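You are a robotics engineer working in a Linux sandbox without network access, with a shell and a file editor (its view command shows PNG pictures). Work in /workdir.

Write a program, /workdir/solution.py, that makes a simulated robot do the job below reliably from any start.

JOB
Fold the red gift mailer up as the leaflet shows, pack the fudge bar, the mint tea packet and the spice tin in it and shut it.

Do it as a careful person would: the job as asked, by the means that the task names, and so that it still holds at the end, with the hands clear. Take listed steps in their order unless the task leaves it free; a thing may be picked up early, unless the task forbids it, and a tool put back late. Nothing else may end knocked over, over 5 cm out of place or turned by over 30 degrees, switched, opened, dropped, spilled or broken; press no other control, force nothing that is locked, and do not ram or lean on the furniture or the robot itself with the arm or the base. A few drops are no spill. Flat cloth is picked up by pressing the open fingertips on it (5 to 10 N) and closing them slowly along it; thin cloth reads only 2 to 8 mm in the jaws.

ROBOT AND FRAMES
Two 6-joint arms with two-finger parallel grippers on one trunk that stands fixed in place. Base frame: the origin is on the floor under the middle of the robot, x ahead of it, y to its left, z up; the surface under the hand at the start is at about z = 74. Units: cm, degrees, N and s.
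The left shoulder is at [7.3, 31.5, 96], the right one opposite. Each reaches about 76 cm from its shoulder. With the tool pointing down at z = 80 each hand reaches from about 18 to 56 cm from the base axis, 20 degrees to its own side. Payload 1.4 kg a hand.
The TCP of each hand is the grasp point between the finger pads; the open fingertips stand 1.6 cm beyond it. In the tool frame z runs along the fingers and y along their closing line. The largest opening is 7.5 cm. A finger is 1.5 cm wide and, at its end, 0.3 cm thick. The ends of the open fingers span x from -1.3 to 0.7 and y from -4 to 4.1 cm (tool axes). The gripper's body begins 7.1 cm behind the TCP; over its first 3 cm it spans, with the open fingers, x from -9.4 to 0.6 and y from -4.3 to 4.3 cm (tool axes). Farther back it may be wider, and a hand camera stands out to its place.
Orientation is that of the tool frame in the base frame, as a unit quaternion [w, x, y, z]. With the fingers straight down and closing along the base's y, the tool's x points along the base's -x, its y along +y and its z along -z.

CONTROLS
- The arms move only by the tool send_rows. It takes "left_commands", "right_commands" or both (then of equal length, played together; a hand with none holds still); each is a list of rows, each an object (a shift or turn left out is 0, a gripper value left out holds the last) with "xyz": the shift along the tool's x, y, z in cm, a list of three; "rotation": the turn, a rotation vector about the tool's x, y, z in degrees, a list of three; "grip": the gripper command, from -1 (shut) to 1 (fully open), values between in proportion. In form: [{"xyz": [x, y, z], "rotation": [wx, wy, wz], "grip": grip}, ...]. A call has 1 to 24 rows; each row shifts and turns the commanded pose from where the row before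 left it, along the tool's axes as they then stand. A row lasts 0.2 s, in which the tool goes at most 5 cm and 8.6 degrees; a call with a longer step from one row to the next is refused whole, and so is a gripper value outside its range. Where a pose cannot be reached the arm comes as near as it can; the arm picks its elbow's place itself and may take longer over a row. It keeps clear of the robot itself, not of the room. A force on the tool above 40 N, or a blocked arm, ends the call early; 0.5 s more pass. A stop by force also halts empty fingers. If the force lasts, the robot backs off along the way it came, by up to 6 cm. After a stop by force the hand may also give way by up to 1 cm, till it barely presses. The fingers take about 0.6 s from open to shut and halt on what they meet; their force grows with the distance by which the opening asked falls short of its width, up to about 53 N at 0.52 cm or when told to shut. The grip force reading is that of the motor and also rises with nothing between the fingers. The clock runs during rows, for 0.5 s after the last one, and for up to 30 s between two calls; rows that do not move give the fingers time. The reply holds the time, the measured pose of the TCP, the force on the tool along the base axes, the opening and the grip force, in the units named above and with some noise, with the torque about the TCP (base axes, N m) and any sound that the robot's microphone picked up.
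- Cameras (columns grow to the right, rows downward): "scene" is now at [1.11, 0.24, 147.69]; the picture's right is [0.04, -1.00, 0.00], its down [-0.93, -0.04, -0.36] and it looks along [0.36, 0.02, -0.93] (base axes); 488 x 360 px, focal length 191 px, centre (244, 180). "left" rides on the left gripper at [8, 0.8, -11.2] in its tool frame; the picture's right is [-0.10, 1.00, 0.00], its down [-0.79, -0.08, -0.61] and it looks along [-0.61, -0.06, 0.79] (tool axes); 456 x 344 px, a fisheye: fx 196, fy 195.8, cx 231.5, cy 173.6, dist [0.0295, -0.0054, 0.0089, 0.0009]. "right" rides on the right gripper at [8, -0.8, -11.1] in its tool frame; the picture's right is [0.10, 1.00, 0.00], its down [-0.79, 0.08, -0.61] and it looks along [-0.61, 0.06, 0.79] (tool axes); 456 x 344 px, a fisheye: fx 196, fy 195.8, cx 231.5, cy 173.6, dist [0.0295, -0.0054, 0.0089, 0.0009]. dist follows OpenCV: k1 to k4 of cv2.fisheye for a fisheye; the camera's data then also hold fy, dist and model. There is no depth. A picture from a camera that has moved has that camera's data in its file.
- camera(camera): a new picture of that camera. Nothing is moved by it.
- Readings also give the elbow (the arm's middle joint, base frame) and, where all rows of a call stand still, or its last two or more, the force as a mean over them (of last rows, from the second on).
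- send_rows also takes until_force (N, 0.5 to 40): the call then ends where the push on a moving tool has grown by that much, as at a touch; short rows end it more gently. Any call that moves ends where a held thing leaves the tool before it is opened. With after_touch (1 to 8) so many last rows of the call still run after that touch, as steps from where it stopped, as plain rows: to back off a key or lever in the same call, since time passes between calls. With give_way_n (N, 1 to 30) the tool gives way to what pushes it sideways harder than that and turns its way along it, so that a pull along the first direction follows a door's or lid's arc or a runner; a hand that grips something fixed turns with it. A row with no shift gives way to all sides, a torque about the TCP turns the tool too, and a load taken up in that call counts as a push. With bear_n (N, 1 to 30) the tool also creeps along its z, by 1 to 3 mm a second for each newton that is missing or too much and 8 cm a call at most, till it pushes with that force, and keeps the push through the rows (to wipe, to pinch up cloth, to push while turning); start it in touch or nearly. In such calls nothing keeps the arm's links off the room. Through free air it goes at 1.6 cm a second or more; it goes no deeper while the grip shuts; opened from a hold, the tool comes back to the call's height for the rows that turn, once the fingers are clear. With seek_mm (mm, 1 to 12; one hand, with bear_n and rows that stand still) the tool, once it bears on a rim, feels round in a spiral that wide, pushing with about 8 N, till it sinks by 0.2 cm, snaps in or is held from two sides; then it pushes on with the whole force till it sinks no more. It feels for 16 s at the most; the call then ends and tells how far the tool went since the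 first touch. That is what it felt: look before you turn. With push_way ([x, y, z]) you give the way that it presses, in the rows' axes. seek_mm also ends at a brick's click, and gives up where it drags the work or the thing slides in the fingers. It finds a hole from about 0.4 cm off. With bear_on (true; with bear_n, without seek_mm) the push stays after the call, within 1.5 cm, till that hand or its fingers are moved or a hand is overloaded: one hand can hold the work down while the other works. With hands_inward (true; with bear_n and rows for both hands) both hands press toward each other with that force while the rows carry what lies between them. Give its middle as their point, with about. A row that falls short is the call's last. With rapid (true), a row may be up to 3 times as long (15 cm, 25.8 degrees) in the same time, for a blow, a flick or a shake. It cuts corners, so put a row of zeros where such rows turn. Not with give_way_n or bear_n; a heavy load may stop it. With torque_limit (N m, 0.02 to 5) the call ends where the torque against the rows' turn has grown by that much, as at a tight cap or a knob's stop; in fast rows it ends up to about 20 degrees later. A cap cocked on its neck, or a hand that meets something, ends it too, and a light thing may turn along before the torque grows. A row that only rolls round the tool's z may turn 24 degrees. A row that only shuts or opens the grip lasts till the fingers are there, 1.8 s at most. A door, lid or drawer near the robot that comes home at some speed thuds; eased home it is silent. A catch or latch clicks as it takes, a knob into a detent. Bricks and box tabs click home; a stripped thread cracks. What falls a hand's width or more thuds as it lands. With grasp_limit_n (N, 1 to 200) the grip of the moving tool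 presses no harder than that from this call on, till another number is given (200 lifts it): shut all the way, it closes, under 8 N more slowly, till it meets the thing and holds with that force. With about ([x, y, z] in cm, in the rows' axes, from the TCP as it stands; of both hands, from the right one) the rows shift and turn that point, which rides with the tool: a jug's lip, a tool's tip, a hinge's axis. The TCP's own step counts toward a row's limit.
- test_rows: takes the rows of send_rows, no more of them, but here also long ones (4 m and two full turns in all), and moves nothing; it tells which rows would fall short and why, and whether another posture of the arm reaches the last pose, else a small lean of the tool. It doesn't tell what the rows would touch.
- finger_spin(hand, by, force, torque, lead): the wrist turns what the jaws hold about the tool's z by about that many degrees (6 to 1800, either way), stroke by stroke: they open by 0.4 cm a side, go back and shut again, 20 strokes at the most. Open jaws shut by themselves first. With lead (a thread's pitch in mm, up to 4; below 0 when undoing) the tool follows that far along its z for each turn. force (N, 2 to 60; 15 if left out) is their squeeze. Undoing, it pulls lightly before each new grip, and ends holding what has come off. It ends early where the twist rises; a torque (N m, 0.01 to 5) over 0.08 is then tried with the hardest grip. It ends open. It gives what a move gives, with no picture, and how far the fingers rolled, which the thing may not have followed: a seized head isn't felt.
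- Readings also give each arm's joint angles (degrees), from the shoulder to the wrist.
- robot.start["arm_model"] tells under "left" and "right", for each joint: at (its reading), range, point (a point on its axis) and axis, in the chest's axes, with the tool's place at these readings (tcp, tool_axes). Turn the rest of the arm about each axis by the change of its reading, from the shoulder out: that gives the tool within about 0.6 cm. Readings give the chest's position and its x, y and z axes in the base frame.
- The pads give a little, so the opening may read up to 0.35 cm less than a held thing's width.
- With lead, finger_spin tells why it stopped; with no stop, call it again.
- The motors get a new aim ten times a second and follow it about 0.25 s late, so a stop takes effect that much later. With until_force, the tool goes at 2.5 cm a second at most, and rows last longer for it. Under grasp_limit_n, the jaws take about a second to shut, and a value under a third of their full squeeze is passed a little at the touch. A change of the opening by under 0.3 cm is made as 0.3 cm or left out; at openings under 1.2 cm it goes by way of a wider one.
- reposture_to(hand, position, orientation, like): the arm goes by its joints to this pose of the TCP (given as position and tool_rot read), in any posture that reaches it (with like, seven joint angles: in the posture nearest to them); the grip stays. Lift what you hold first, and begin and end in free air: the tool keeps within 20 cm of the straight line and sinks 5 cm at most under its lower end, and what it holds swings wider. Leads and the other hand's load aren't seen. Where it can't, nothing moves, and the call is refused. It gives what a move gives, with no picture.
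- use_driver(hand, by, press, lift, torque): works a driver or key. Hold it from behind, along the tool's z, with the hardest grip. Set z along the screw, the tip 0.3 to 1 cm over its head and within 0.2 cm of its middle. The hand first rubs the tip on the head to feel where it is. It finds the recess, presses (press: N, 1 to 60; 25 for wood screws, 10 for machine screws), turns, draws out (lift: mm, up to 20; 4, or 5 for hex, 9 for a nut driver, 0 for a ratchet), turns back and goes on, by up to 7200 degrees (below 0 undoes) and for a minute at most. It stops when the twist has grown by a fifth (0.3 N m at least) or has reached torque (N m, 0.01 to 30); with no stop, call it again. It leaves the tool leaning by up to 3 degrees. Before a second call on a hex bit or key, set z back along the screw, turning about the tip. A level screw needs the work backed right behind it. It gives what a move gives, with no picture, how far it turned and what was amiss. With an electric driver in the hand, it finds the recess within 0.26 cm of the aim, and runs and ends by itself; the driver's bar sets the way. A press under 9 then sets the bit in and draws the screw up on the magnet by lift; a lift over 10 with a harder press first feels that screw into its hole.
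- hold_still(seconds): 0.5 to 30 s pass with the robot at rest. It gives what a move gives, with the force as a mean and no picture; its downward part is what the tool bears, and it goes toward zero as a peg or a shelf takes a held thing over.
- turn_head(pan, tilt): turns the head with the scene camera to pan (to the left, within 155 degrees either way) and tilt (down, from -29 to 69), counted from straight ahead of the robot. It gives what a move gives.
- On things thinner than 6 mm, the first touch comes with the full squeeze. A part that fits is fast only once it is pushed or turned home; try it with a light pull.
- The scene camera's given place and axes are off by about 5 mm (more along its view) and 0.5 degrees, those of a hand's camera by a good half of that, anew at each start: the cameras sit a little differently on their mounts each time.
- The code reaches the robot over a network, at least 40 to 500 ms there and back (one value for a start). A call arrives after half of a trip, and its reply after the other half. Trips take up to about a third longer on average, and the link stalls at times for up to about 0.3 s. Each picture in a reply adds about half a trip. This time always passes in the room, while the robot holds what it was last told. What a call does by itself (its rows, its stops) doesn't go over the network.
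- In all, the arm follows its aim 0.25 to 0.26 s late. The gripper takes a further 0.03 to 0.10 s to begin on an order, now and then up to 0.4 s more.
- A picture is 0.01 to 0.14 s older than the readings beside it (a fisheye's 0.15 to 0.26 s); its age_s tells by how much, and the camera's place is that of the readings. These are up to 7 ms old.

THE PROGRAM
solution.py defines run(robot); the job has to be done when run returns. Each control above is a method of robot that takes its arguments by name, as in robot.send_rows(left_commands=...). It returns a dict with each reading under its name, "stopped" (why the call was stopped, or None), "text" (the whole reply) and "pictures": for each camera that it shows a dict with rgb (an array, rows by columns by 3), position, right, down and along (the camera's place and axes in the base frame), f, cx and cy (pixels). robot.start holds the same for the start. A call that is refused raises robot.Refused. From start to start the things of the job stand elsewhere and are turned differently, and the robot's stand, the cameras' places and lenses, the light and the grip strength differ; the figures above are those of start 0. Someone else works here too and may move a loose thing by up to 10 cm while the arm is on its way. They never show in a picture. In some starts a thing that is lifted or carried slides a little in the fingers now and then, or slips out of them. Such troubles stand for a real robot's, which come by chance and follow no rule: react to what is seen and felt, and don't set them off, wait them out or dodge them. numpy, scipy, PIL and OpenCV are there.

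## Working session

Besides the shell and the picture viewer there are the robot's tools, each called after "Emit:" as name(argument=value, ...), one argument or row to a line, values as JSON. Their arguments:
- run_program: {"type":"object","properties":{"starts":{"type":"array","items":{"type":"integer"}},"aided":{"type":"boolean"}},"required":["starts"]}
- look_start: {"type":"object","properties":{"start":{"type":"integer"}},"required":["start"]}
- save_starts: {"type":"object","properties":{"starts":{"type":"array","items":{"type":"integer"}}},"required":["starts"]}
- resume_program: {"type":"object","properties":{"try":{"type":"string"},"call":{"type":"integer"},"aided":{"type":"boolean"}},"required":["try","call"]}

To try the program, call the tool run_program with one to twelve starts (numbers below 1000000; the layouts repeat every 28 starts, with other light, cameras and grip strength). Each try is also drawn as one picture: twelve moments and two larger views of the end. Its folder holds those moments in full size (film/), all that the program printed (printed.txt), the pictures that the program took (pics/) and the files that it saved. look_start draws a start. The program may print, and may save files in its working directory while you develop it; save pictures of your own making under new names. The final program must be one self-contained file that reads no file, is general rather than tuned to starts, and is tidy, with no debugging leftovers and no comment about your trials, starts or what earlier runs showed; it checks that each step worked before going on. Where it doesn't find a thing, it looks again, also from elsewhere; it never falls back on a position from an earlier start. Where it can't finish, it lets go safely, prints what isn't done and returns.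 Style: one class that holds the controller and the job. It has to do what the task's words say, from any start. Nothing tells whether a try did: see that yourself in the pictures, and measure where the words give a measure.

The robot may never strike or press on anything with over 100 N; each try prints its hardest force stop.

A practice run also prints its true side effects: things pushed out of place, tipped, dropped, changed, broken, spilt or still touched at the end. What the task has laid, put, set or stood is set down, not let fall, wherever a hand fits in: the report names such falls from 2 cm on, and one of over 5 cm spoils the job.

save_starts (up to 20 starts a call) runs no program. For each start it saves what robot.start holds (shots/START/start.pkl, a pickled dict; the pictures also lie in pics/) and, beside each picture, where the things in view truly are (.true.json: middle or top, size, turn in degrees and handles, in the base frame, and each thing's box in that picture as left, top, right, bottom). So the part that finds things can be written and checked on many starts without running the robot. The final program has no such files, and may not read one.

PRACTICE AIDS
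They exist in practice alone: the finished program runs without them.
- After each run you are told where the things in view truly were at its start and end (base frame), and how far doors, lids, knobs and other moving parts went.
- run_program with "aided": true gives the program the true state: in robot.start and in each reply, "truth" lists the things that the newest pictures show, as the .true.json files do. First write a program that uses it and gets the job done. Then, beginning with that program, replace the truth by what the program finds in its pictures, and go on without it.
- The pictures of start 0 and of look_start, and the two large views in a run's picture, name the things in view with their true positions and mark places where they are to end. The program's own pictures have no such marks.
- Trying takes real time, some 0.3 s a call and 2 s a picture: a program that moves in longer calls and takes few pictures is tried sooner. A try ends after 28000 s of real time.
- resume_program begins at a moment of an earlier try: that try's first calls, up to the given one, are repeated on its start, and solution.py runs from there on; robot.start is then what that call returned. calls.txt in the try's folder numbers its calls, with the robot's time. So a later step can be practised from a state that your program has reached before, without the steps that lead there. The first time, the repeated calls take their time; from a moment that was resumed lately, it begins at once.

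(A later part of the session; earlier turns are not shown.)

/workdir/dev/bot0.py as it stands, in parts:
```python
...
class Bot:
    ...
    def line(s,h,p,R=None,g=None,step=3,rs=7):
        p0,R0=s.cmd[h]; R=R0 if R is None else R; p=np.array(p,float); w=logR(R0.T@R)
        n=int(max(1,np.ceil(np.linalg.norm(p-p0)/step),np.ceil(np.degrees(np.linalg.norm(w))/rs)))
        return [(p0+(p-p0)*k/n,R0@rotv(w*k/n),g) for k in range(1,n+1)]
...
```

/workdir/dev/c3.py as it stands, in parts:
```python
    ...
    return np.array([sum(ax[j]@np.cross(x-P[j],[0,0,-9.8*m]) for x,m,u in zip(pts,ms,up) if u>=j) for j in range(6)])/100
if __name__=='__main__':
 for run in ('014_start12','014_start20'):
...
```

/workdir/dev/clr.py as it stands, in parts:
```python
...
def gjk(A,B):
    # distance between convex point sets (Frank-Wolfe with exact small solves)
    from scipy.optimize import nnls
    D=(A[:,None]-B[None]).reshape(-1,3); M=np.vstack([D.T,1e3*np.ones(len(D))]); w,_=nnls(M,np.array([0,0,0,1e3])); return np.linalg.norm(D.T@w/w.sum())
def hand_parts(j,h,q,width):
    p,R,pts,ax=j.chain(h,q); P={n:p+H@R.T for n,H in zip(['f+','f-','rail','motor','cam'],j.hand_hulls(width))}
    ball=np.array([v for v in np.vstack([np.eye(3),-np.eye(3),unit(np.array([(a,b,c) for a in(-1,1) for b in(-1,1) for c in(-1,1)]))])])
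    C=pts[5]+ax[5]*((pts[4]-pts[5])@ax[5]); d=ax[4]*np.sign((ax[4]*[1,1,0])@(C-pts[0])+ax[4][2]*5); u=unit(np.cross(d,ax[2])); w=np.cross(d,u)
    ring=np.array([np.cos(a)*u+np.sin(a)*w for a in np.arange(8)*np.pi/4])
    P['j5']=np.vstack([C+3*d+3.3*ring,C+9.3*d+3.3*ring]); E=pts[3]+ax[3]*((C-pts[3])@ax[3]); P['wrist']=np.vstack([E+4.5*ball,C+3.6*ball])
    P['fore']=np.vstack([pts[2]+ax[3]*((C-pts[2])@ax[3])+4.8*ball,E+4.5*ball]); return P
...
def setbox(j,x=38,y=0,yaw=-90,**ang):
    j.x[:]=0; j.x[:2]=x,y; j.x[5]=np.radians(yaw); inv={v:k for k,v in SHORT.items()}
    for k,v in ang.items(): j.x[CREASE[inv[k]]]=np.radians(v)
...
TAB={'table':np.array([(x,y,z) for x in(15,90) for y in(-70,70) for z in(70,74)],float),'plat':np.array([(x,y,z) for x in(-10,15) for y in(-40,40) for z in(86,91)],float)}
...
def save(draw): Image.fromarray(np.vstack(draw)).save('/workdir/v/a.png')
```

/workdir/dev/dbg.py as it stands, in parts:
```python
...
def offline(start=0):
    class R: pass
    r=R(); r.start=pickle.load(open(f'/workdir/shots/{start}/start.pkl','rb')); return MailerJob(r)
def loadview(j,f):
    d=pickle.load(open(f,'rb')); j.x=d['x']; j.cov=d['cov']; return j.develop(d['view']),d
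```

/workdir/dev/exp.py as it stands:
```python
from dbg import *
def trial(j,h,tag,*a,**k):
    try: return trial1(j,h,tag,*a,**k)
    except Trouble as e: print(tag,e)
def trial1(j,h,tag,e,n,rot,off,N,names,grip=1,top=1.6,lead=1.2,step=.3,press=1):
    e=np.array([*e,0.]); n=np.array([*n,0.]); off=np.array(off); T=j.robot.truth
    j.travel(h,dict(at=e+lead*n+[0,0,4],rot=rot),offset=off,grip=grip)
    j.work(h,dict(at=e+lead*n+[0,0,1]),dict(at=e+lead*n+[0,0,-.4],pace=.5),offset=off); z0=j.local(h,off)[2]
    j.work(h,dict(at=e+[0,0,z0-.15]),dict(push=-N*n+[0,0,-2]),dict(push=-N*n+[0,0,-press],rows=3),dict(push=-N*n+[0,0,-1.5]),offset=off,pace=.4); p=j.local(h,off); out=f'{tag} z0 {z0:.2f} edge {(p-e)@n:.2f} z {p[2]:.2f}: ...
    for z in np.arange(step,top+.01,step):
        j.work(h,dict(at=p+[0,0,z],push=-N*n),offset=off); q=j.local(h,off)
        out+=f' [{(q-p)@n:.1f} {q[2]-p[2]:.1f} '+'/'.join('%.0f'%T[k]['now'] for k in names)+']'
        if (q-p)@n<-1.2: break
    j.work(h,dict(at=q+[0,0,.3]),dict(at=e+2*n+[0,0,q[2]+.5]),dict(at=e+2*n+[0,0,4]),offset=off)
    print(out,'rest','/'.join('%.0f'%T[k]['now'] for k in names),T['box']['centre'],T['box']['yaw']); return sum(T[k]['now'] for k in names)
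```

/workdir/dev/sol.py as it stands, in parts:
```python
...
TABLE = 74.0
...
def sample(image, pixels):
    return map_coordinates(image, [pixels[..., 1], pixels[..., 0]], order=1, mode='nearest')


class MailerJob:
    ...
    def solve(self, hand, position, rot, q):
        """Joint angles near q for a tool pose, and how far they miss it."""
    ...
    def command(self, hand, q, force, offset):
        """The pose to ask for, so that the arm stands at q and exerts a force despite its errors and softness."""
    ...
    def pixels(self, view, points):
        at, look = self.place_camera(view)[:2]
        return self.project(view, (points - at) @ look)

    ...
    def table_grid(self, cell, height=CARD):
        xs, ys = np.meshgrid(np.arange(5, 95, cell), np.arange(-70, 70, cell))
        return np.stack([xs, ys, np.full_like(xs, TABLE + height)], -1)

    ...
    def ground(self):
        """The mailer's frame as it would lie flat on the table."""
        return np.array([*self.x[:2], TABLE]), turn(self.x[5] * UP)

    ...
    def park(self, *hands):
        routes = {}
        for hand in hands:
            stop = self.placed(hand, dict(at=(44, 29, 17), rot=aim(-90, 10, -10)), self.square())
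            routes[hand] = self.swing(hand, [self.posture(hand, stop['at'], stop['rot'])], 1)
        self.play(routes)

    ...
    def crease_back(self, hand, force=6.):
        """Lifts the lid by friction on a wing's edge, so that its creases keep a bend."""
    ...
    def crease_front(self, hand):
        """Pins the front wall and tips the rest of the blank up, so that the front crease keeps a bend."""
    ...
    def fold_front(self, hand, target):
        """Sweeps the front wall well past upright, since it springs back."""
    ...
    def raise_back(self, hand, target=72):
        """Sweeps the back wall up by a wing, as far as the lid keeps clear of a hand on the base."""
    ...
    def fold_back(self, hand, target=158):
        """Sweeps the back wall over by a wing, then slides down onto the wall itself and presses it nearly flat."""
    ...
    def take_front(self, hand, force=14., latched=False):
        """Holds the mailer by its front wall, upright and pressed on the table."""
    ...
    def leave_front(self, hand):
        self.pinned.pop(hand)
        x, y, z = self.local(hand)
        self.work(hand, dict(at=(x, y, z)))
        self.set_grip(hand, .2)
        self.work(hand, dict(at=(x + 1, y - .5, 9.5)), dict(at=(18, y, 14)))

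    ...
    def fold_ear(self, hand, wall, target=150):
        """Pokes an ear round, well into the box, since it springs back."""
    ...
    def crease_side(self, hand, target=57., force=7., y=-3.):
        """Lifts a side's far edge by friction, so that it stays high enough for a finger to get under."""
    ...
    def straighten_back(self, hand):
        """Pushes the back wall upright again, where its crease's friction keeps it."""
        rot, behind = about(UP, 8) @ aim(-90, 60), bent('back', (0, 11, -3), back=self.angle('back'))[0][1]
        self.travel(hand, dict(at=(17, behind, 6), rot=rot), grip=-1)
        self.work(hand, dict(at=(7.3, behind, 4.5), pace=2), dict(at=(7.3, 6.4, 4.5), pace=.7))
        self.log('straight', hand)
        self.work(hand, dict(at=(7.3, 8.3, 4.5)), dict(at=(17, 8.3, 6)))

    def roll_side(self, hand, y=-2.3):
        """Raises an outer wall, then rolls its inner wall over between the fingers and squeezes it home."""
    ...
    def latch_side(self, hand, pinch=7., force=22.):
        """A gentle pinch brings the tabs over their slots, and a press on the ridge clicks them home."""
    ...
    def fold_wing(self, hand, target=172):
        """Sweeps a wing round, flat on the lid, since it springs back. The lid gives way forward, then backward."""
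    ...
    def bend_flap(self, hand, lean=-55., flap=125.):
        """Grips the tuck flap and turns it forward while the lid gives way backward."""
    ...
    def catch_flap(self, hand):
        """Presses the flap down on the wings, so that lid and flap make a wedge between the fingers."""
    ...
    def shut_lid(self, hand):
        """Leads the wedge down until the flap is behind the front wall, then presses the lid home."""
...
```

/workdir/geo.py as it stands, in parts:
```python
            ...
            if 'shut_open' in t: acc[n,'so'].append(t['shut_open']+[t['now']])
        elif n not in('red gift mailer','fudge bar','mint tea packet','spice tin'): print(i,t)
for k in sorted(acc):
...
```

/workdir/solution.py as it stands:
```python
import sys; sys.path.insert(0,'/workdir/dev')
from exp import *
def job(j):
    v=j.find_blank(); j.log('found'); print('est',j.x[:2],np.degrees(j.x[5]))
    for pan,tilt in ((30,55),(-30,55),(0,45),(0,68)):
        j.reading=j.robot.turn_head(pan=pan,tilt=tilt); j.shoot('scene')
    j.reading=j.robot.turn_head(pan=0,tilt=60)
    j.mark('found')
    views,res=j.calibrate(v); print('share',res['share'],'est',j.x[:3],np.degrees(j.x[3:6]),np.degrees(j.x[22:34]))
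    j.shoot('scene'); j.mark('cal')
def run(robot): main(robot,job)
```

```bash
cd /workdir; for d in runs/071_*; do echo "# $d"; grep -v "^==\|found" $d/out.txt | cut -c1-200 | tail -2; done; ls runs/071_start0 | tr '\n' ' '; python3 - <<'E'
from PIL import Image
import glob,numpy as np
fs=[sorted(glob.glob(f'/workdir/runs/071_start{s}/p0*_scene.png'))[0] for s in (0,1,6,7,10,14,15,19,23,24,25,27)]
ims=[np.array(Image.open(f))[20:260] for f in fs]
Image.fromarray(np.vstack([np.hstack(ims[i:i+3]) for i in range(0,12,3)])).save('v/a.png')
E
```

```text
# runs/071_start0
est [33.02  9.33] 252.23335976367017
share 0.9654899413046771 est [31.85  8.94 -0.  ] [  0.01   0.01 250.69] [ 0.85 -0.31  0.21 -0.59 -0.81 -3.68 -1.5   0.17 -0.01  2.94  0.02  4.06]
# runs/071_start1
est [ 37.65 -14.39] 31.2650442198153
share 0.9093543818739594 est [ 36.51 -14.58   0.  ] [-0.01  0.02 30.86] [ 0.81  0.03  0.51  1.9   1.27  0.02 -0.49  0.09  0.23  2.76  0.5   1.65]
# runs/071_start10
sol.Trouble: the right hand cannot reach [49.0, 4.0, 84.0]

# runs/071_start14
est [35.18 13.86] 254.71059118826747
share 0.9722521118514489 est [34.96 14.52 -0.  ] [  0.04   0.01 254.35] [-0.09 -0.03  0.07  0.19 -0.06  0.39 -0.12 -0.11  0.17  0.34  0.25  0.04]
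# runs/071_start15
sol.Trouble: the left hand cannot reach [49.0, -3.0, 84.0]

# runs/071_start19
est [46.76  1.38] 159.20572584209395
share 0.9659694045559533 est [46.59  1.43  0.  ] [ -0.01   0.   159.36] [ 0.99 -0.08  0.09 -0.07  2.35 -3.46 -0.42  0.28 -0.29  1.24 -0.19  3.47]
# runs/071_start23
est [54.18  2.34] 101.73938296415923
share 0.9722425949271427 est [52.63  1.64 -0.  ] [ -0.02   0.01 101.17] [ 1.61 -0.27 -0.06 -0.64  1.97  0.99 -0.2   0.1  -0.12  1.95  1.15 -0.27]
# runs/071_start24
est [34.77 10.21] 137.93063043618181
share 0.9170215410707268 est [33.89 10.35  0.  ] [  0.03   0.01 138.36] [-0.34  0.31 -0.01  2.03  0.71 -1.36  2.13 -0.13  0.02  0.43  4.4   0.2 ]
# runs/071_start25
sol.Trouble: the right hand cannot reach [49.0, 5.0, 84.0]

# runs/071_start27
est [37.37  0.01] 23.56292061579344
share 0.9346579190802901 est [37.54 -0.4   0.  ] [ 0.    0.   22.92] [ 0.18 -0.04  0.25  0.36  0.01  3.34 -0.73  0.09 -0.    1.64 -0.77 -5.84]
# runs/071_start6
sol.Trouble: the left hand cannot reach [49.0, -5.0, 84.0]

# runs/071_start7
est [37.83  4.33] 49.31664848748931
share 0.9423660440309304 est [37.    4.94  0.  ] [ 0.    0.02 49.51] [-0.12 -0.13  0.36  0.33 -0.58  0.71 -0.79  0.22  0.24  0.5  -1.83 -3.44]
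calls.txt film film.png m_cal.pkl m_end.pkl m_found.pkl out.txt p003_scene.pkl p003_scene.png p005_scene.pkl p005_scene.png p007_scene.pkl p007_scene.png p009_scene.pkl p009_scene.png p011_scene.pkl p011_scene.png p015_left.pkl p015_left.png p018_left.pkl p018_left.png p021_left.pkl p021_left.png p024_left.pkl p024_left.png p027_left.pkl p027_left.png p031_right.pkl p031_right.png p034_right.pkl p034_right.png p037_right.pkl p037_right.png p040_right.pkl p040_right.png p043_right.pkl p043_right.png p045_scene.pkl p045_scene.png pics printed.txt solution.py track.pkl 
```

View /workdir/v/a.png

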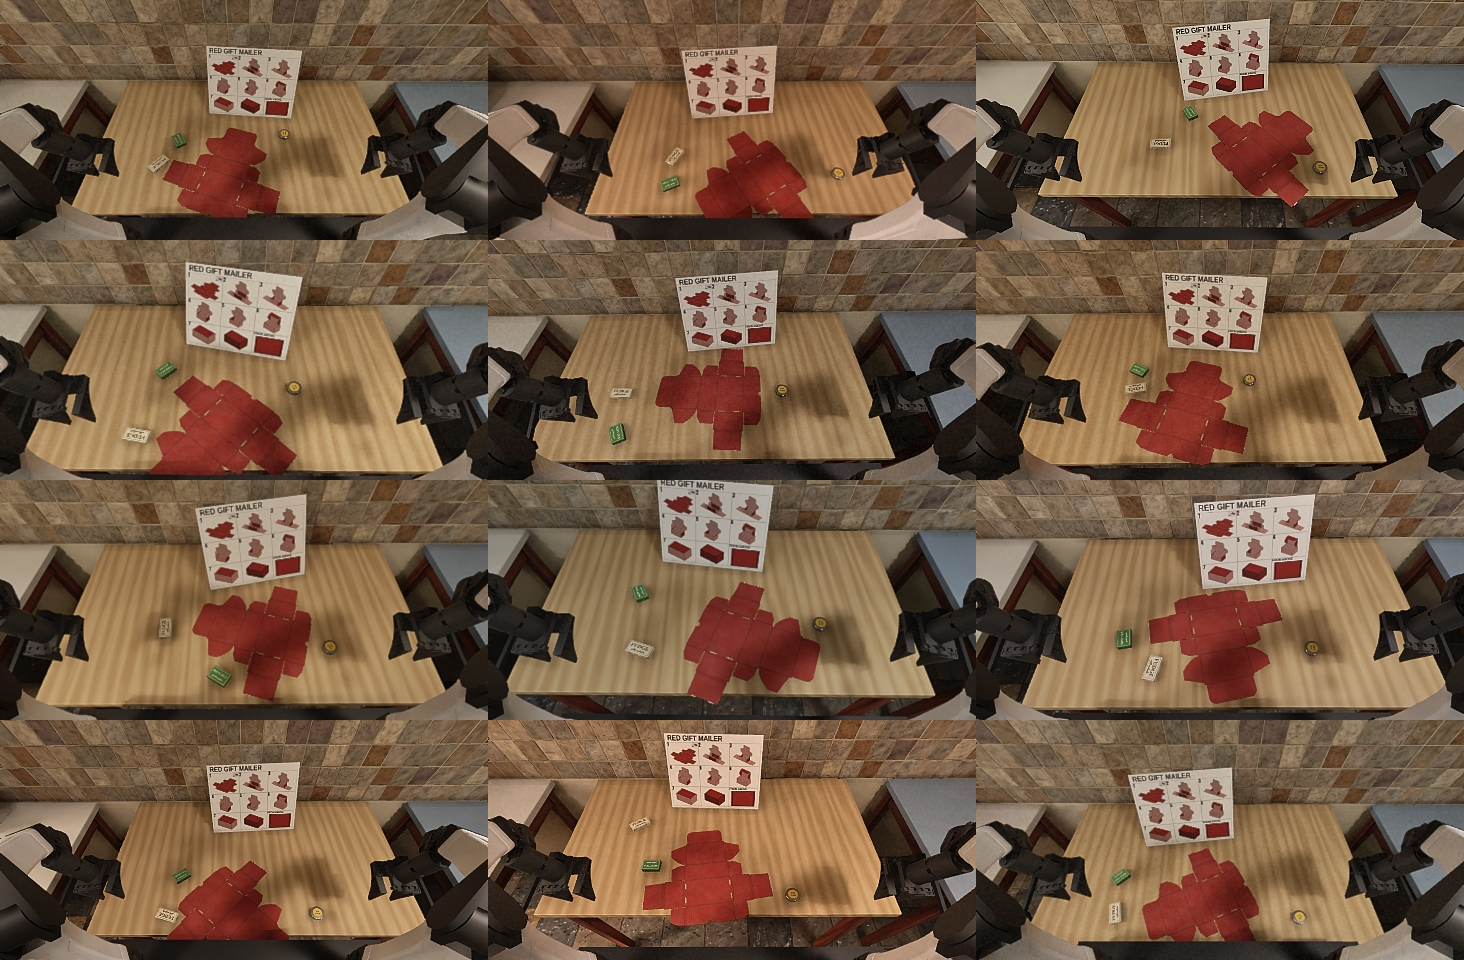

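```bash
cd /workdir; cat > dev/rect.py <<'E'
from dbg import *
def first(s,run='071'): return sorted(glob.glob(f'/workdir/runs/{run}_start{s}/p0*_scene.pkl'))[0]
def load(s,run='071'):
    j=offline(s); d=pickle.load(open(f'/workdir/runs/{run}_start{s}/m_found.pkl','rb'))['state']; v,dd=loadview(j,first(s,run)); j.x=d['x']; j.cov=d['cov']; return j,v,dd
def top(j,v,cell=.3):
    xs,ys=np.meshgrid(np.arange(95,10,-cell),np.arange(70,-70,-cell),indexing='ij'); px=j.pixels(v,np.stack([xs,ys,0*xs+TABLE],-1)).astype(np.float32)
    return cv2.remap(v['rgb'],px[...,0],px[...,1],cv2.INTER_CUBIC)
if __name__=='__main__':
    ims=[]
    for s in (0,1,6,7,10,14,15,19,23,24,25,27):
        j,v,d=load(s); im=top(j,v)
        for x in range(20,91,10): cv2.line(im,(0,int((95-x)/.3)),(12,int((95-x)/.3)),(0,255,255)); cv2.putText(im,str(x),(14,int((95-x)/.3)+3),0,.3,(0,255,255))
        cv2.putText(im,str(s),(430,14),0,.5,(0,255,255)); ims.append(im)
    Image.fromarray(np.vstack([np.hstack(ims[i:i+3]) for i in range(0,12,3)])).save('/workdir/v/a.png')
E
cd dev; python3 rect.py
```

```text
(no output)
```

View /workdir/v/a.png

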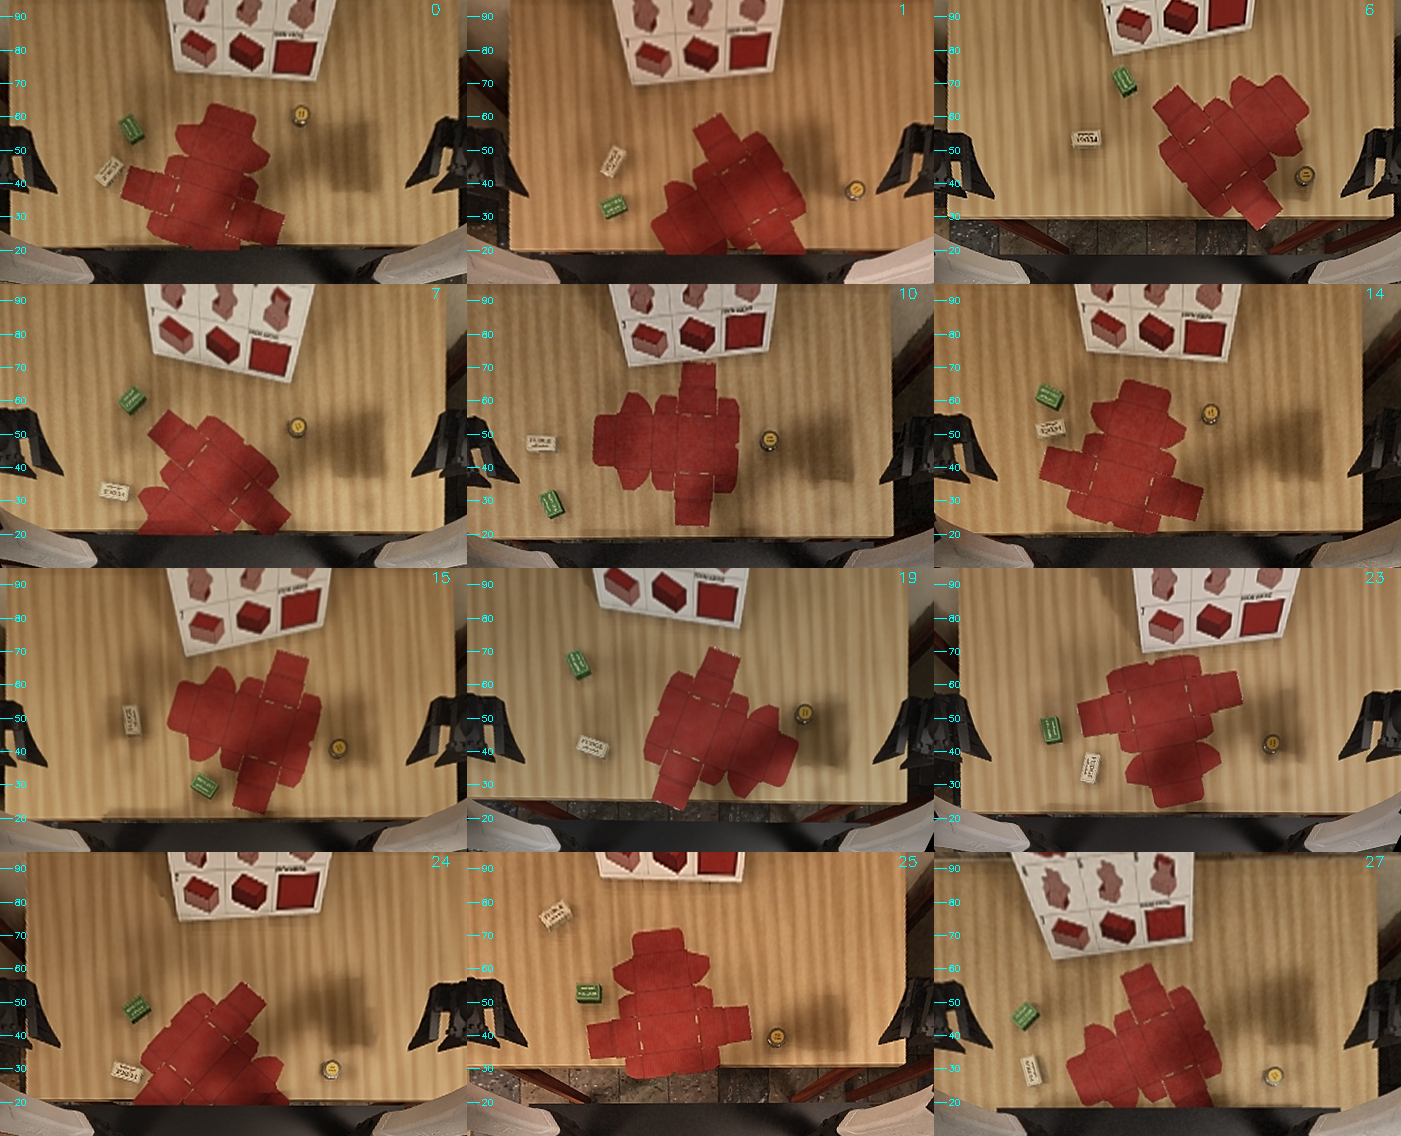

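```bash
cd /workdir/dev; cat > d1.py <<'E'
from rect import *
rows=[]
for s in (0,1,6,7,10,14,15,19,23,24,25,27):
    j,v,d=load(s); rgb=cv2.GaussianBlur(v['rgb'].astype(np.float32),(0,0),.7); L=np.log(rgb+6); a=L[...,0]-L[...,1]; b=L[...,1]-L[...,2]
    g=j.table_grid(1,0); g=g[(g[...,0]>34)&(g[...,0]<62)&(abs(g[...,1])<45)]; px=j.pixels(v,g); px=px[sample(v['redness'],px)<.28]
    ta,tb=np.median(sample(a,px)),np.median(sample(b,px)); out=f'{s} table {ta:.2f} {tb:.2f} sd {np.subtract(*np.percentile(sample(a,px),[84,16]))/2:.3f} {np.subtract(*np.percentile(sample(b,px),[84,16]))/2:.3f}'
    row=[]
    for n in ('fudge bar','mint tea packet','spice tin'):
        t=d['truth'][n]; p=j.pixels(v,np.array(t['centre'])+[0,0,.9]); u,w=int(p[0]),int(p[1])
        crop=v['rgb'][w-16:w+16,u-16:u+16]; m=np.stack([(a-ta)*250+128,(b-tb)*250+128,0*a+128],-1).clip(0,255).astype(np.uint8)[w-16:w+16,u-16:u+16]
        row+=[crop,m]; out+=f' | {np.median((a-ta)[w-2:w+3,u-2:u+3]):.2f} {np.median((b-tb)[w-2:w+3,u-2:u+3]):.2f}'
    print(out); rows.append(np.hstack(row))
im=np.hstack([np.vstack(rows[:6]),np.vstack(rows[6:])]); Image.fromarray(cv2.resize(im,None,fx=3.5,fy=3.5,interpolation=cv2.INTER_NEAREST)).save('/workdir/v/a.png')
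E
python3 d1.py
```

```text
0 table 0.26 0.44 sd 0.035 0.055 | -0.10 -0.16 | -0.42 0.08 | -0.04 0.12
1 table 0.33 0.44 sd 0.028 0.037 | -0.11 -0.14 | -0.46 0.12 | -0.03 0.30
6 table 0.23 0.39 sd 0.028 0.037 | -0.06 -0.10 | -0.43 0.10 | 0.04 0.33
7 table 0.23 0.40 sd 0.030 0.043 | -0.13 -0.20 | -0.37 0.05 | -0.02 0.32
10 table 0.25 0.38 sd 0.034 0.051 | -0.08 -0.13 | -0.41 0.05 | -0.01 0.24
14 table 0.27 0.43 sd 0.034 0.057 | -0.10 -0.15 | -0.43 0.04 | -0.01 0.19
15 table 0.25 0.42 sd 0.036 0.047 | -0.09 -0.13 | -0.42 0.07 | 0.05 0.53
19 table 0.19 0.34 sd 0.030 0.042 | -0.11 -0.17 | -0.39 0.04 | 0.05 0.52
23 table 0.22 0.34 sd 0.039 0.046 | -0.11 -0.18 | -0.38 0.05 | 0.03 0.35
24 table 0.28 0.43 sd 0.031 0.051 | -0.12 -0.18 | -0.42 0.09 | -0.06 0.28
25 table 0.31 0.43 sd 0.035 0.049 | -0.09 -0.15 | -0.40 0.13 | 0.03 0.31
27 table 0.24 0.39 sd 0.030 0.046 | -0.12 -0.18 | -0.38 0.03 | -0.04 0.30
```

View /workdir/v/a.png

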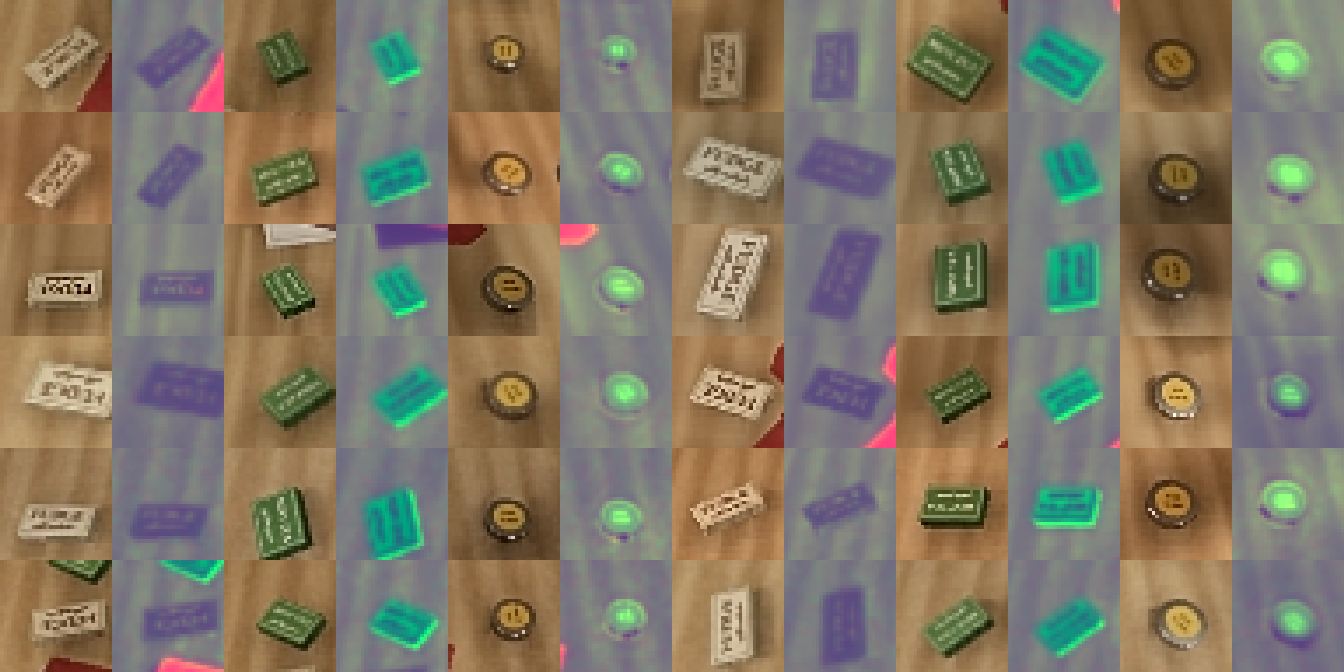

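```bash
cd /workdir; for r in 037 038 046 051 052 057 060 066 068 070; do echo "#$r"; grep -h "look\|^==" runs/${r}_start12/out.txt | sed 's/ | / /; s/ call.*//' | cut -c1-170 | tail -9; done; cat dev/brief.py | head -12
```

```text
#037
96 look 38.1,0.9,74.1 -96 t0 back=83 lid=6 rw=8
98 look 37.5,0.9,74.1 -100 t0 back=40 lid=6?
== d
102 look 37.5,0.9,74.2 -100 t0 back=40
108 look 37.5,0.9,74.2 -100 t0 back=40? lid=9 lbe=-2 rw=6
110 look 37.5,0.9,74.2 -100 t0 back=40?
112 look 37.5,0.9,74.1 -100 t0 back=40?
== e
== end
#038
96 look 37.1,1.5,74.1 -91 t0 front=81 back=70 lid=8 rw=3
98 look 37.1,1.5,74.1 -91 t0 front=81 back=32
== d
102 look 37.1,1.5,74.2 -91 t0 front=80 back=32
108 look 37.1,1.5,74.2 -91 t0 front=80 back=137 lid=10 lbe=-4 rw=8
110 look 37.1,1.5,74.2 -91 t0 front=81 back=78
112 look 37.1,1.5,74.1 -91 t0 front=81 back=78
== e
== end
#046
120 look 37.2,1.5,74.2 -91 t0 front=87 back=91 lbe=-30 rbe=-22
== f
131 look 37.2,1.5,74.2 -91 t0 front=87 back=79 lbe=-29 rfe=95 rbe=96
== g
137 look 37.2,1.5,74.2 -91 t0 front=87 back=79 lbe=-29 rfe=95 rbe=96 ri=27
== h
149 look 37.3,2.4,74.1 -90 t0 front=88 back=79 lbe=-30 rfe=95 rbe=96 ro=58 rt=6 ri=88
== i
== end
#051
135 look 37.2,1.5,74.2 -91 t0 front=87 back=87 lbe=-29 rfe=95 rbe=96
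== g
141 look 37.2,1.5,74.2 -91 t0 front=87 back=87 lbe=-29 rfe=95 rbe=96? ri=4
== h
156 look 37.2,3.4,74.1 -87 t0 front=90 back=87 lbe=-29 rfe=98 rbe=96 ro=90 rt=16 ri=14
== i
159 look 37.2,3.4,74.1 -87 t0 front=90 back=87 lbe=-30 rfe=105 rbe=101 ro=91 rt=15 ri=7
161 look 37.2,3.4,74.2 -87 t0 front=90 back=87 lbe=-30? rfe=101 rbe=97 ro=91 rt=10 ri=10
== end
#052
146 look 37.2,1.6,74.2 -91 t0 front=88 back=87 lbe=-30 rfe=95 rbe=96? rt=-2 ri=18
== h
161 look 37.2,1.7,74.1 -91 t0 front=88 back=87 lbe=-30 rfe=89 rbe=89 ro=89 rt=95 ri=69
== i
164 look 37.2,1.7,74.2 -91 t0 front=88 back=87 lbe=-30 rfe=89 rbe=89 ro=89 rt=98 ri=64
166 look 37.2,1.7,74.2 -91 t0 front=88 back=87 lbe=-30? rfe=89 rbe=89 ro=50 rt=57 ri=38
== end
#057
212 look 36.8,1.0,74.2 -90 t0 front=88 back=88 lbe=94 rfe=90 rbe=90 ro=90 rt=80 ri=99
218 look 36.8,1.0,74.2 -90 t0 front=88 back=88 lfe=97 lbe=94 rfe=89 rbe=90 ro=90 rt=80 ri=99
== g
225 look 36.8,1.0,74.2 -90 t0 front=88 back=88 lfe=97 lbe=94? lo=4 lt=-7 li=24 rfe=90 rbe=90 ro=90 rt=80 ri=99
== h
242 look 36.9,0.9,74.2 -91 t0 front=88 back=89 lfe=89 lbe=90 lo=90 lt=70 li=109 rfe=90 rbe=90 ro=90 rt=80 ri=99
== i
245 look 36.9,0.9,74.2 -91 t0 front=88 back=88 lfe=89 lbe=90? lo=89 lt=69 li=109 rfe=90 rbe=90 ro=90 rt=80 ri=99
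== end
#060
251 look 36.9,1.0,74.2 -91 t1 front=89 back=89 lfe=90 lbe=90? lo=90 lt=86 li=94 rfe=90 rbe=90? ro=90 rt=80 ri=99
== j
260 look 37.0,0.9,74.2 -91 t1 front=89 back=89 lid=-27 flap=122? lfe=89 lbe=90? lo=90 lt=86 li=94 rfe=90 rbe=90? ro=90 rt=80 ri=99
== k
274 look 37.1,0.8,74.3 -92 t2 front=90 back=90 lid=-9 flap=4? lfe=89 lbe=90? lo=90 lt=86 li=94 rfe=90 rbe=90? ro=90 rt=80 ri=99
== l
280 look 37.1,0.8,74.2 -92 t1 front=89 back=89 lid=-14 flap=26? lfe=90 lbe=90? lw=92 lo=90 lt=86 li=94 rfe=90 rbe=90? ro=90 rt=80 ri=99
== end
#066
261 look 37.0,0.9,74.2 -91 t1 front=89 back=89 lid=-27 flap=72 lfe=89? lbe=90? lo=90 lt=86 li=94 rfe=90? rbe=90? ro=90 rt=80 ri=99
268 look 37.0,0.9,74.2 -91 t1 front=89 back=89 lid=-16 flap=72 lfe=89? lbe=90? lw=102 lo=90 lt=86 li=94 rfe=90? rbe=90? ro=90 rt=80 ri=99
273 look 36.9,0.9,74.1 -91 t0 front=89 back=89 lid=-15 flap=72 lfe=89? lbe=90? lw=102 lo=90 lt=86 li=94 rfe=90? rbe=90? ro=90 rt=80 ri=99
278 look 37.0,0.8,74.1 -91 t0 front=91 back=89 lid=-15 flap=72 lfe=89? lbe=90? lw=102 lo=90 lt=86 li=94 rfe=90? rbe=90? ro=90 rt=80 ri=99
== m2
288 look 37.0,0.8,74.1 -91 t0 front=91 back=89 lid=-16 flap=72 lfe=89? lbe=90? lw=102 lo=90 lt=86 li=94 rfe=90? rbe=90? rw=11 ro=90 rt=80 ri=99
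== n
== end
#068
288 look 37.0,0.8,74.1 -91 t0 front=91 back=89 lid=-16 flap=72 lfe=89? lbe=90? lw=102 lo=90 lt=86 li=94 rfe=90? rbe=90? rw=96 ro=90 rt=80 ri=99
== n
310 look 32.0,3.1,74.1 -94 t0 front=91 back=90 flap=72 lfe=89? lbe=90? lw=101 lo=90 lt=86 li=94 rfe=90? rbe=90? rw=77 ro=90 rt=95 ri=85
312 look 32.0,3.1,74.1 -94 t0 front=91 back=90 flap=72 lfe=89? lbe=90? lw=101 lo=90 lt=86 li=94 rfe=90? rbe=90? rw=77 ro=90 rt=95 ri=85
== end
#070
293 look 37.6,0.7,74.1 -92 t0 front=91 back=89 lid=-16 flap=72? lfe=89? lbe=90? lw=102 lo=90 lt=86 li=94 rfe=90? rbe=90? rw=96 ro=90 rt=80 ri=99
== o
319 look 38.8,0.6,74.1 -92 t0 front=89 back=91 lid=91 flap=88 lfe=89? lbe=90? lw=102 lo=90 lt=86 li=94 rfe=90? rbe=90? rw=95 ro=90 rt=80 ri=99
321 look 38.8,0.6,74.1 -92 t0 front=89 back=91 lid=91 flap=88 lfe=89? lbe=90? lw=102 lo=90 lt=86 li=94 rfe=90? rbe=90? rw=95 ro=90 rt=80 ri=99
== end
import sys,re
last={};pose=None
for l in open(sys.argv[1]):
    l=l.rstrip()
    if ' | ' in l and re.search(r' t\d+',l):
        a,b=l.split(' | ',1); w=b.split(); p=' '.join(w[:3]); d={k:v for k,v in (x.split('=') for x in w[3:] if '=' in x)}
        num=lambda v:int(v.rstrip('?'))
        ch=[f'{k}={d.get(k,"0")}' for k in dict.fromkeys([*d,*last]) if abs(num(d.get(k,'0'))-last.get(k,0))>1]
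        for c in ch: k,v=c.split('='); last[k]=num(v)
        l=a+' | '+(p+' ' if p!=pose else '')+' '.join(ch); pose=p
    if not l.startswith('SOUND'): print(l)
```

```bash
cd /workdir; for r in 037 038; do echo "#$r"; python3 dev/brief.py runs/${r}_start12/out.txt | cut -c1-130 | head -28; done; cat runs/037_start12/solution.py runs/057_start12/solution.py | grep -v import; python3 - <<'E'
import json
for t in json.load(open('/workdir/shots/12/pics/000_scene.true.json'))['things']:
    if 'shut_open' in t: print(t['name'][16:],t['shut_open'],end='; ')
E
```

```text
#037
45 look | 40.3,1.4,74.2 -90 t0 
53 look | 38.7,1.4,74.2 -89 t0 
== placed call 53 t=102.2
55 hold 17 d -0.0,-2.5,0.3 at -0.0,-3.3,0.3 F -1,0,22 | 38.8,1.3,74.1 -89 t0 
56 look | 
58 seated d 10.2,22.7,-0.0 at 9.5,22.3,0.0 F 2,4,0 | 
60 lifted d 10.2,17.3,12.3 at 9.6,17.3,11.9 F -0,13,3 | back=36 lid=14 rw=6
63 look | back=11 rw=0
65 look | 38.9,1.3,75.2 -89 t10 
== a call 65 t=133.1
67 hold 21 d -0.0,-7.8,0.3 at -0.8,-9.0,0.2 F -2,-1,27 | 38.8,1.4,74.2 -89 t0 
68 look | 
72 tipped d 9.9,3.8,22.9 at 10.0,3.0,22.7 F -1,7,3 | lid=0
76 down d 18.9,23.1,6.7 at 19.3,23.5,6.7 F 1,1,-3 | 38.9,1.4,75.1 -89 t9 lid=-2
77 look | 
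== b call 77 t=164.4
79 hold 21 d -4.0,3.6,0.3 at -4.6,3.2,-0.1 F -1,1,22 | 38.8,1.3,74.1 -89 t0 
80 look | 
83 over d 4.0,-1.9,4.3 at 4.3,0.0,4.2 F 3,-6,2 | 38.9,1.3,74.1 -89 t0 
84 held d 4.0,-1.9,4.3 at 4.2,0.2,4.3 F 3,-5,1 | 
86 look | 
== c call 87 t=197.4
89 hold 18 d -4.0,-1.5,0.3 at -4.3,-2.4,0.2 F -0,0,24 | 39.0,1.3,74.1 -89 t0 lid=0
90 look | 
NOTE 94 the left forearm leant on something, up to 4 N
94 over d 9.9,2.1,14.9 at 10.9,4.4,15.4 F 1,9,2 | 38.1,0.9,74.1 -96 t0 back=83 lid=6 rw=8
96 look | 
NOTE 97 the left forearm leant on something, up to 6 N
#038
67 hold 21 d -0.0,-7.8,0.3 at -0.7,-8.9,0.2 F -0,-1,27 | 38.8,1.3,74.2 -89 t0 back=12 lid=-2
68 look | 
72 tipped d 9.9,6.2,22.8 at 10.1,6.3,22.6 F -0,9,2 | 37.7,1.3,77.6 -89 t37 front=37 back=39 lid=7 lo=4 rw=2 ro=4
76 down d 18.9,23.9,4.1 at 19.3,24.4,4.4 F -0,5,-2 | 37.1,1.6,75.3 -91 t12 front=18 back=13 lid=0 lo=0 rw=0 ro=0
77 look | 
== b call 77 t=165.6
79 hold 21 d -4.0,3.7,-0.1 at -4.6,3.5,-0.5 F 1,-3,21 | 37.0,1.6,74.1 -91 t0 lid=-2
80 look | 
83 over d 4.0,-1.9,4.3 at 4.3,-2.0,4.3 F 5,-9,6 | front=135
84 held d 4.0,-1.9,4.3 at 4.3,-1.9,4.2 F 4,-9,5 | front=137 lfe=-4 rfe=-4
86 look | front=80 lfe=0 rfe=0
== c call 87 t=199.9
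89 hold 19 d -4.0,-1.5,0.3 at -4.4,-2.5,0.2 F -1,-1,23 | 37.1,1.5,74.1 -91 t0 
90 look | 
94 over d 9.9,9.7,14.8 at 10.0,10.2,15.1 F 0,9,0 | back=70 lid=8 rw=3
96 look | 
98 look | back=32 lid=0 rw=0
== d call 99 t=228.3
101 hold 26 d -20.6,-0.0,0.3 at -20.8,-0.0,0.0 F 2,2,26 | 37.1,1.5,74.2 -91 t0 
102 look | 
106 over d 9.9,-6.4,9.4 at 10.1,-6.3,9.4 F -1,6,1 | back=136 lid=11 lbe=-2 rw=8
108 look | lbe=-4
110 look | back=78 lid=0 rw=0 lbe=0
112 look | 37.1,1.5,74.1 -91 t0 
== e call 112 t=266.1
== end call 112 t=266.1
def job(j):
    j.look(); rot=aim(0,5); goal=j.square(36.4,1.4)
    for h in HANDS:
        j.travel(h,dict(at=(20.5,7,6),rot=rot),grip=-1); j.work(h,dict(at=(20.5,7,.8)),dict(at=(20.5,7,0),pace=.4),dict(push=(0,0,-4),rows=2))
    j.play({h:j.route(h,[j.placed(h,dict(at=(20.5,5.5,0),push=(0,-1,-4),rot=rot,pace=.5,rows=20),goal)]) for h in HANDS})
    j.play({h:j.route(h,[j.placed(h,dict(at=(20.5,9,1)),goal),j.placed(h,dict(at=(20.5,9,9)),goal)]) for h in HANDS}); j.park(*HANDS)
    j.look(); j.mark('placed')
    j.crease_back('right'); j.look(); j.mark('a')
    j.crease_front('right'); j.look(); j.mark('b')
    j.fold_front('right',134); j.mark('c')
    j.fold_back('right',100); j.mark('d')
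    j.fold_back('right',135); j.look(); j.mark('e')
def run(robot): main(robot,job)
def job(j):
    j.work('right',dict(at=(20,-4,13))); j.park('right'); j.leave_front('left'); j.park('left'); j.look()
    h='left'; j.take_front('right'); j.look(); j.mark('f')
    j.fold_ear(h,'back',160); j.look(); j.fold_ear(h,'front',156); j.look(); j.mark('g')
    j.crease_side(h); j.look(); j.mark('h')
    j.ridge=j.roll_side(h); j.look(); j.mark('i')
    j.latch_side(h,j.ridge); j.look()
def run(robot): main(robot,job)
right front ear [90.0, 0.0]; right wall top [90.0, 0.0]; right outer wall [90.0, 0.0]; right inner wall [90.0, 0.0]; front wall [90.0, 0.0]; right back ear [90.0, 0.0]; back wall [90.0, 0.0]; left front ear [90.0, 0.0]; right lid wing [90.0, 0.0]; left outer wall [90.0, 0.0]; lid [90.0, 0.0]; 
```

```bash
cd /workdir/dev; cat > seq.py <<'E'
from dry import *
def A(j,**ang):
    inv={v:k for k,v in SHORT.items()}
    for k,v in ang.items(): j.x[CREASE[inv[k]]]=np.radians(v)
def steps(j):
    yield 'cb',lambda:(j.crease_back('right'),A(j,back=12))
    yield 'cf',lambda:(j.crease_front('right'),A(j,front=18))
    yield 'ff',lambda:(j.fold_front('right',134),A(j,front=80))
    yield 'rb',lambda:(j.raise_back('right'),A(j,back=32))
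    yield 'fb',lambda:(j.fold_back('right'),A(j,back=90,front=87),j.park(*HANDS))
    for h in ('right','left'):
        o=OTHER[h]; c=h[0]
        yield c+'tf',lambda:j.take_front(o)
        yield c+'be',lambda:(j.fold_ear(h,'back',162),A(j,**{c+'be':95}))
        yield c+'fe',lambda:(j.fold_ear(h,'front',156),A(j,**{c+'fe':95}))
        yield c+'sb',lambda:j.straighten_back(h)
        yield c+'cs',lambda:j.crease_side(h)
        yield c+'rs',lambda:(j.roll_side(h),A(j,**{c+'o':90,c+'t':90,c+'i':90}))
        yield c+'ls',lambda:(j.latch_side(h),j.park(h),j.leave_front(o),j.park(o))
    yield 'bf',lambda:(j.take_front('right',latched=True),j.bend_flap('left'),A(j,lid=-27,flap=72))
    yield 'lw',lambda:(j.fold_wing('left'),j.park('left'),j.leave_front('right'),j.park('right'))
    yield 'rw',lambda:(j.take_front('left',latched=True),j.fold_wing('right'))
    yield 'ca',lambda:(j.catch_flap('right'),j.leave_front('left'),j.park('left'))
    yield 'sh',lambda:j.shut_lid('right')
class Quick(Dry):
    low=None
    def log(s,*a): pass
    def local(s,hand,offset=TIP): return MailerJob.local(s,hand,offset)
    def play(s,routes,**k):
        n=max(len(r) for r in routes.values())
        for i in range(n):
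            for h,rows in routes.items():
                q,g,F,off=rows[min(i,len(rows)-1)]; p,R=s.command(h,q,F,off); s.cq[h],miss=s.solve(h,p,R,q)
                if g is not None: s.width[h]=3.75*(g+1)
                if s.quiet: continue
                L=s.arms[h]['limits']; m=np.degrees(np.minimum(s.cq[h]-L[:,0],L[:,1]-s.cq[h]))
                if m.min()<1.5: s.notes[f'J{m.argmin()+1}']=round(min(m.min(),s.notes.get(f'J{m.argmin()+1}',9)),1)
                if q[2]<.45: s.notes['elb']=round(min(q[2],s.notes.get('elb',9)),2)
                if i%3==0 or i==n-1:
                    C=hand_parts(s,h,s.cq[h],s.width[h])
                    for a,P in C.items():
                        if P[:,0].min()<18 and P[:,2].min()<94:
                            d=gjk(P,TAB['plat'])
                            if d<2: s.notes['plat']=round(min(d,s.notes.get('plat',9)),1)
                    if s.low is not None:
                        o,B=s.ground(); P=np.vstack(list(hand_parts(s,h,q,s.width[h]).values())); P=(P-o)@B; s.low.append(P[P[:,2]<3.3])
def run(x,y,yaw,low=None,only=None):
    j=Quick(); setbox(j,x,y,yaw); j.low=low; out=[]
    for name,f in steps(j):
        j.notes={}
        try: f()
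        except Trouble as e:
            j.notes['X']=1; j.pinned={} if name in('cb','cf','ff','rb','fb') else j.pinned
        if j.notes: out.append(name+':'+','.join(k if k=='X' else f'{k}={v}' for k,v in j.notes.items()))
    return ' '.join(out)
if __name__=='__main__':
    for pose in eval(sys.argv[1]): print(pose,run(*pose),flush=True)
E
(timeout 550 python3 seq.py "[(x,0,-90) for x in (31,33,35,37,39,41,43,45)]" > /tmp/a.txt &  timeout 550 python3 seq.py "[(39,4,-90),(39,-4,-90),(39,0,-82),(39,0,-98),(35,-8,-90),(35,8,-90),(42,0,-84),(42,0,-96)]" > /tmp/b.txt; wait); cat /tmp/a.txt /tmp/b.txt
```

```text
(31, 0, -90) ff:plat=0.0 fb:plat=0.7 rfe:plat=0.0 rcs:plat=0.0 rrs:plat=0.0 rls:plat=0.0 lfe:plat=0.0 lcs:plat=0.0 lrs:plat=0.0 lls:plat=0.0 sh:plat=1.6
(33, 0, -90) ff:plat=0.0 rfe:plat=0.0 rcs:plat=1.7 rrs:plat=0.0 rls:plat=0.0 lfe:plat=0.0 lcs:plat=1.7 lrs:plat=0.0 lls:plat=0.0
(35, 0, -90) ff:plat=0.9 rfe:plat=0.6 rrs:plat=1.5 rls:plat=1.1 lfe:plat=0.6 lrs:plat=1.5 lls:plat=1.1
(37, 0, -90) 
(39, 0, -90) 
(41, 0, -90) cb:X cf:elb=0.24 rb:elb=0.24
(43, 0, -90) cb:X cf:X rb:X fb:X rsb:X lsb:X bf:X lw:X rw:X ca:X
(45, 0, -90) cb:X cf:X rb:X fb:X rbe:X rsb:X lbe:X lsb:X bf:X lw:X rw:X ca:X
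(39, 4, -90) bf:X
(39, -4, -90) 
(39, 0, -82) cb:X cf:X rb:X fb:X rbe:X rsb:X lfe:plat=0.0 bf:X rw:X ca:X
(39, 0, -98) rfe:plat=0.1 lbe:X lsb:X bf:X
(35, -8, -90) ff:plat=0.9 rfe:plat=0.9 rrs:plat=1.7 rls:plat=0.7 lfe:plat=0.6 lrs:plat=1.3 lls:plat=1.5 lw:J6=1.1 ca:J4=1.0 sh:J6=0.6
(35, 8, -90) ff:plat=0.8 rfe:plat=0.6 rrs:plat=1.3 rls:plat=1.5 lfe:plat=0.9 lrs:plat=1.7 lls:plat=0.7 bf:X rw:J6=0.7
(42, 0, -84) cb:X cf:X rb:X fb:X rbe:X rsb:X bf:X lw:X rw:X ca:X
(42, 0, -96) lbe:X lsb:X bf:X lw:J4=1.3
```

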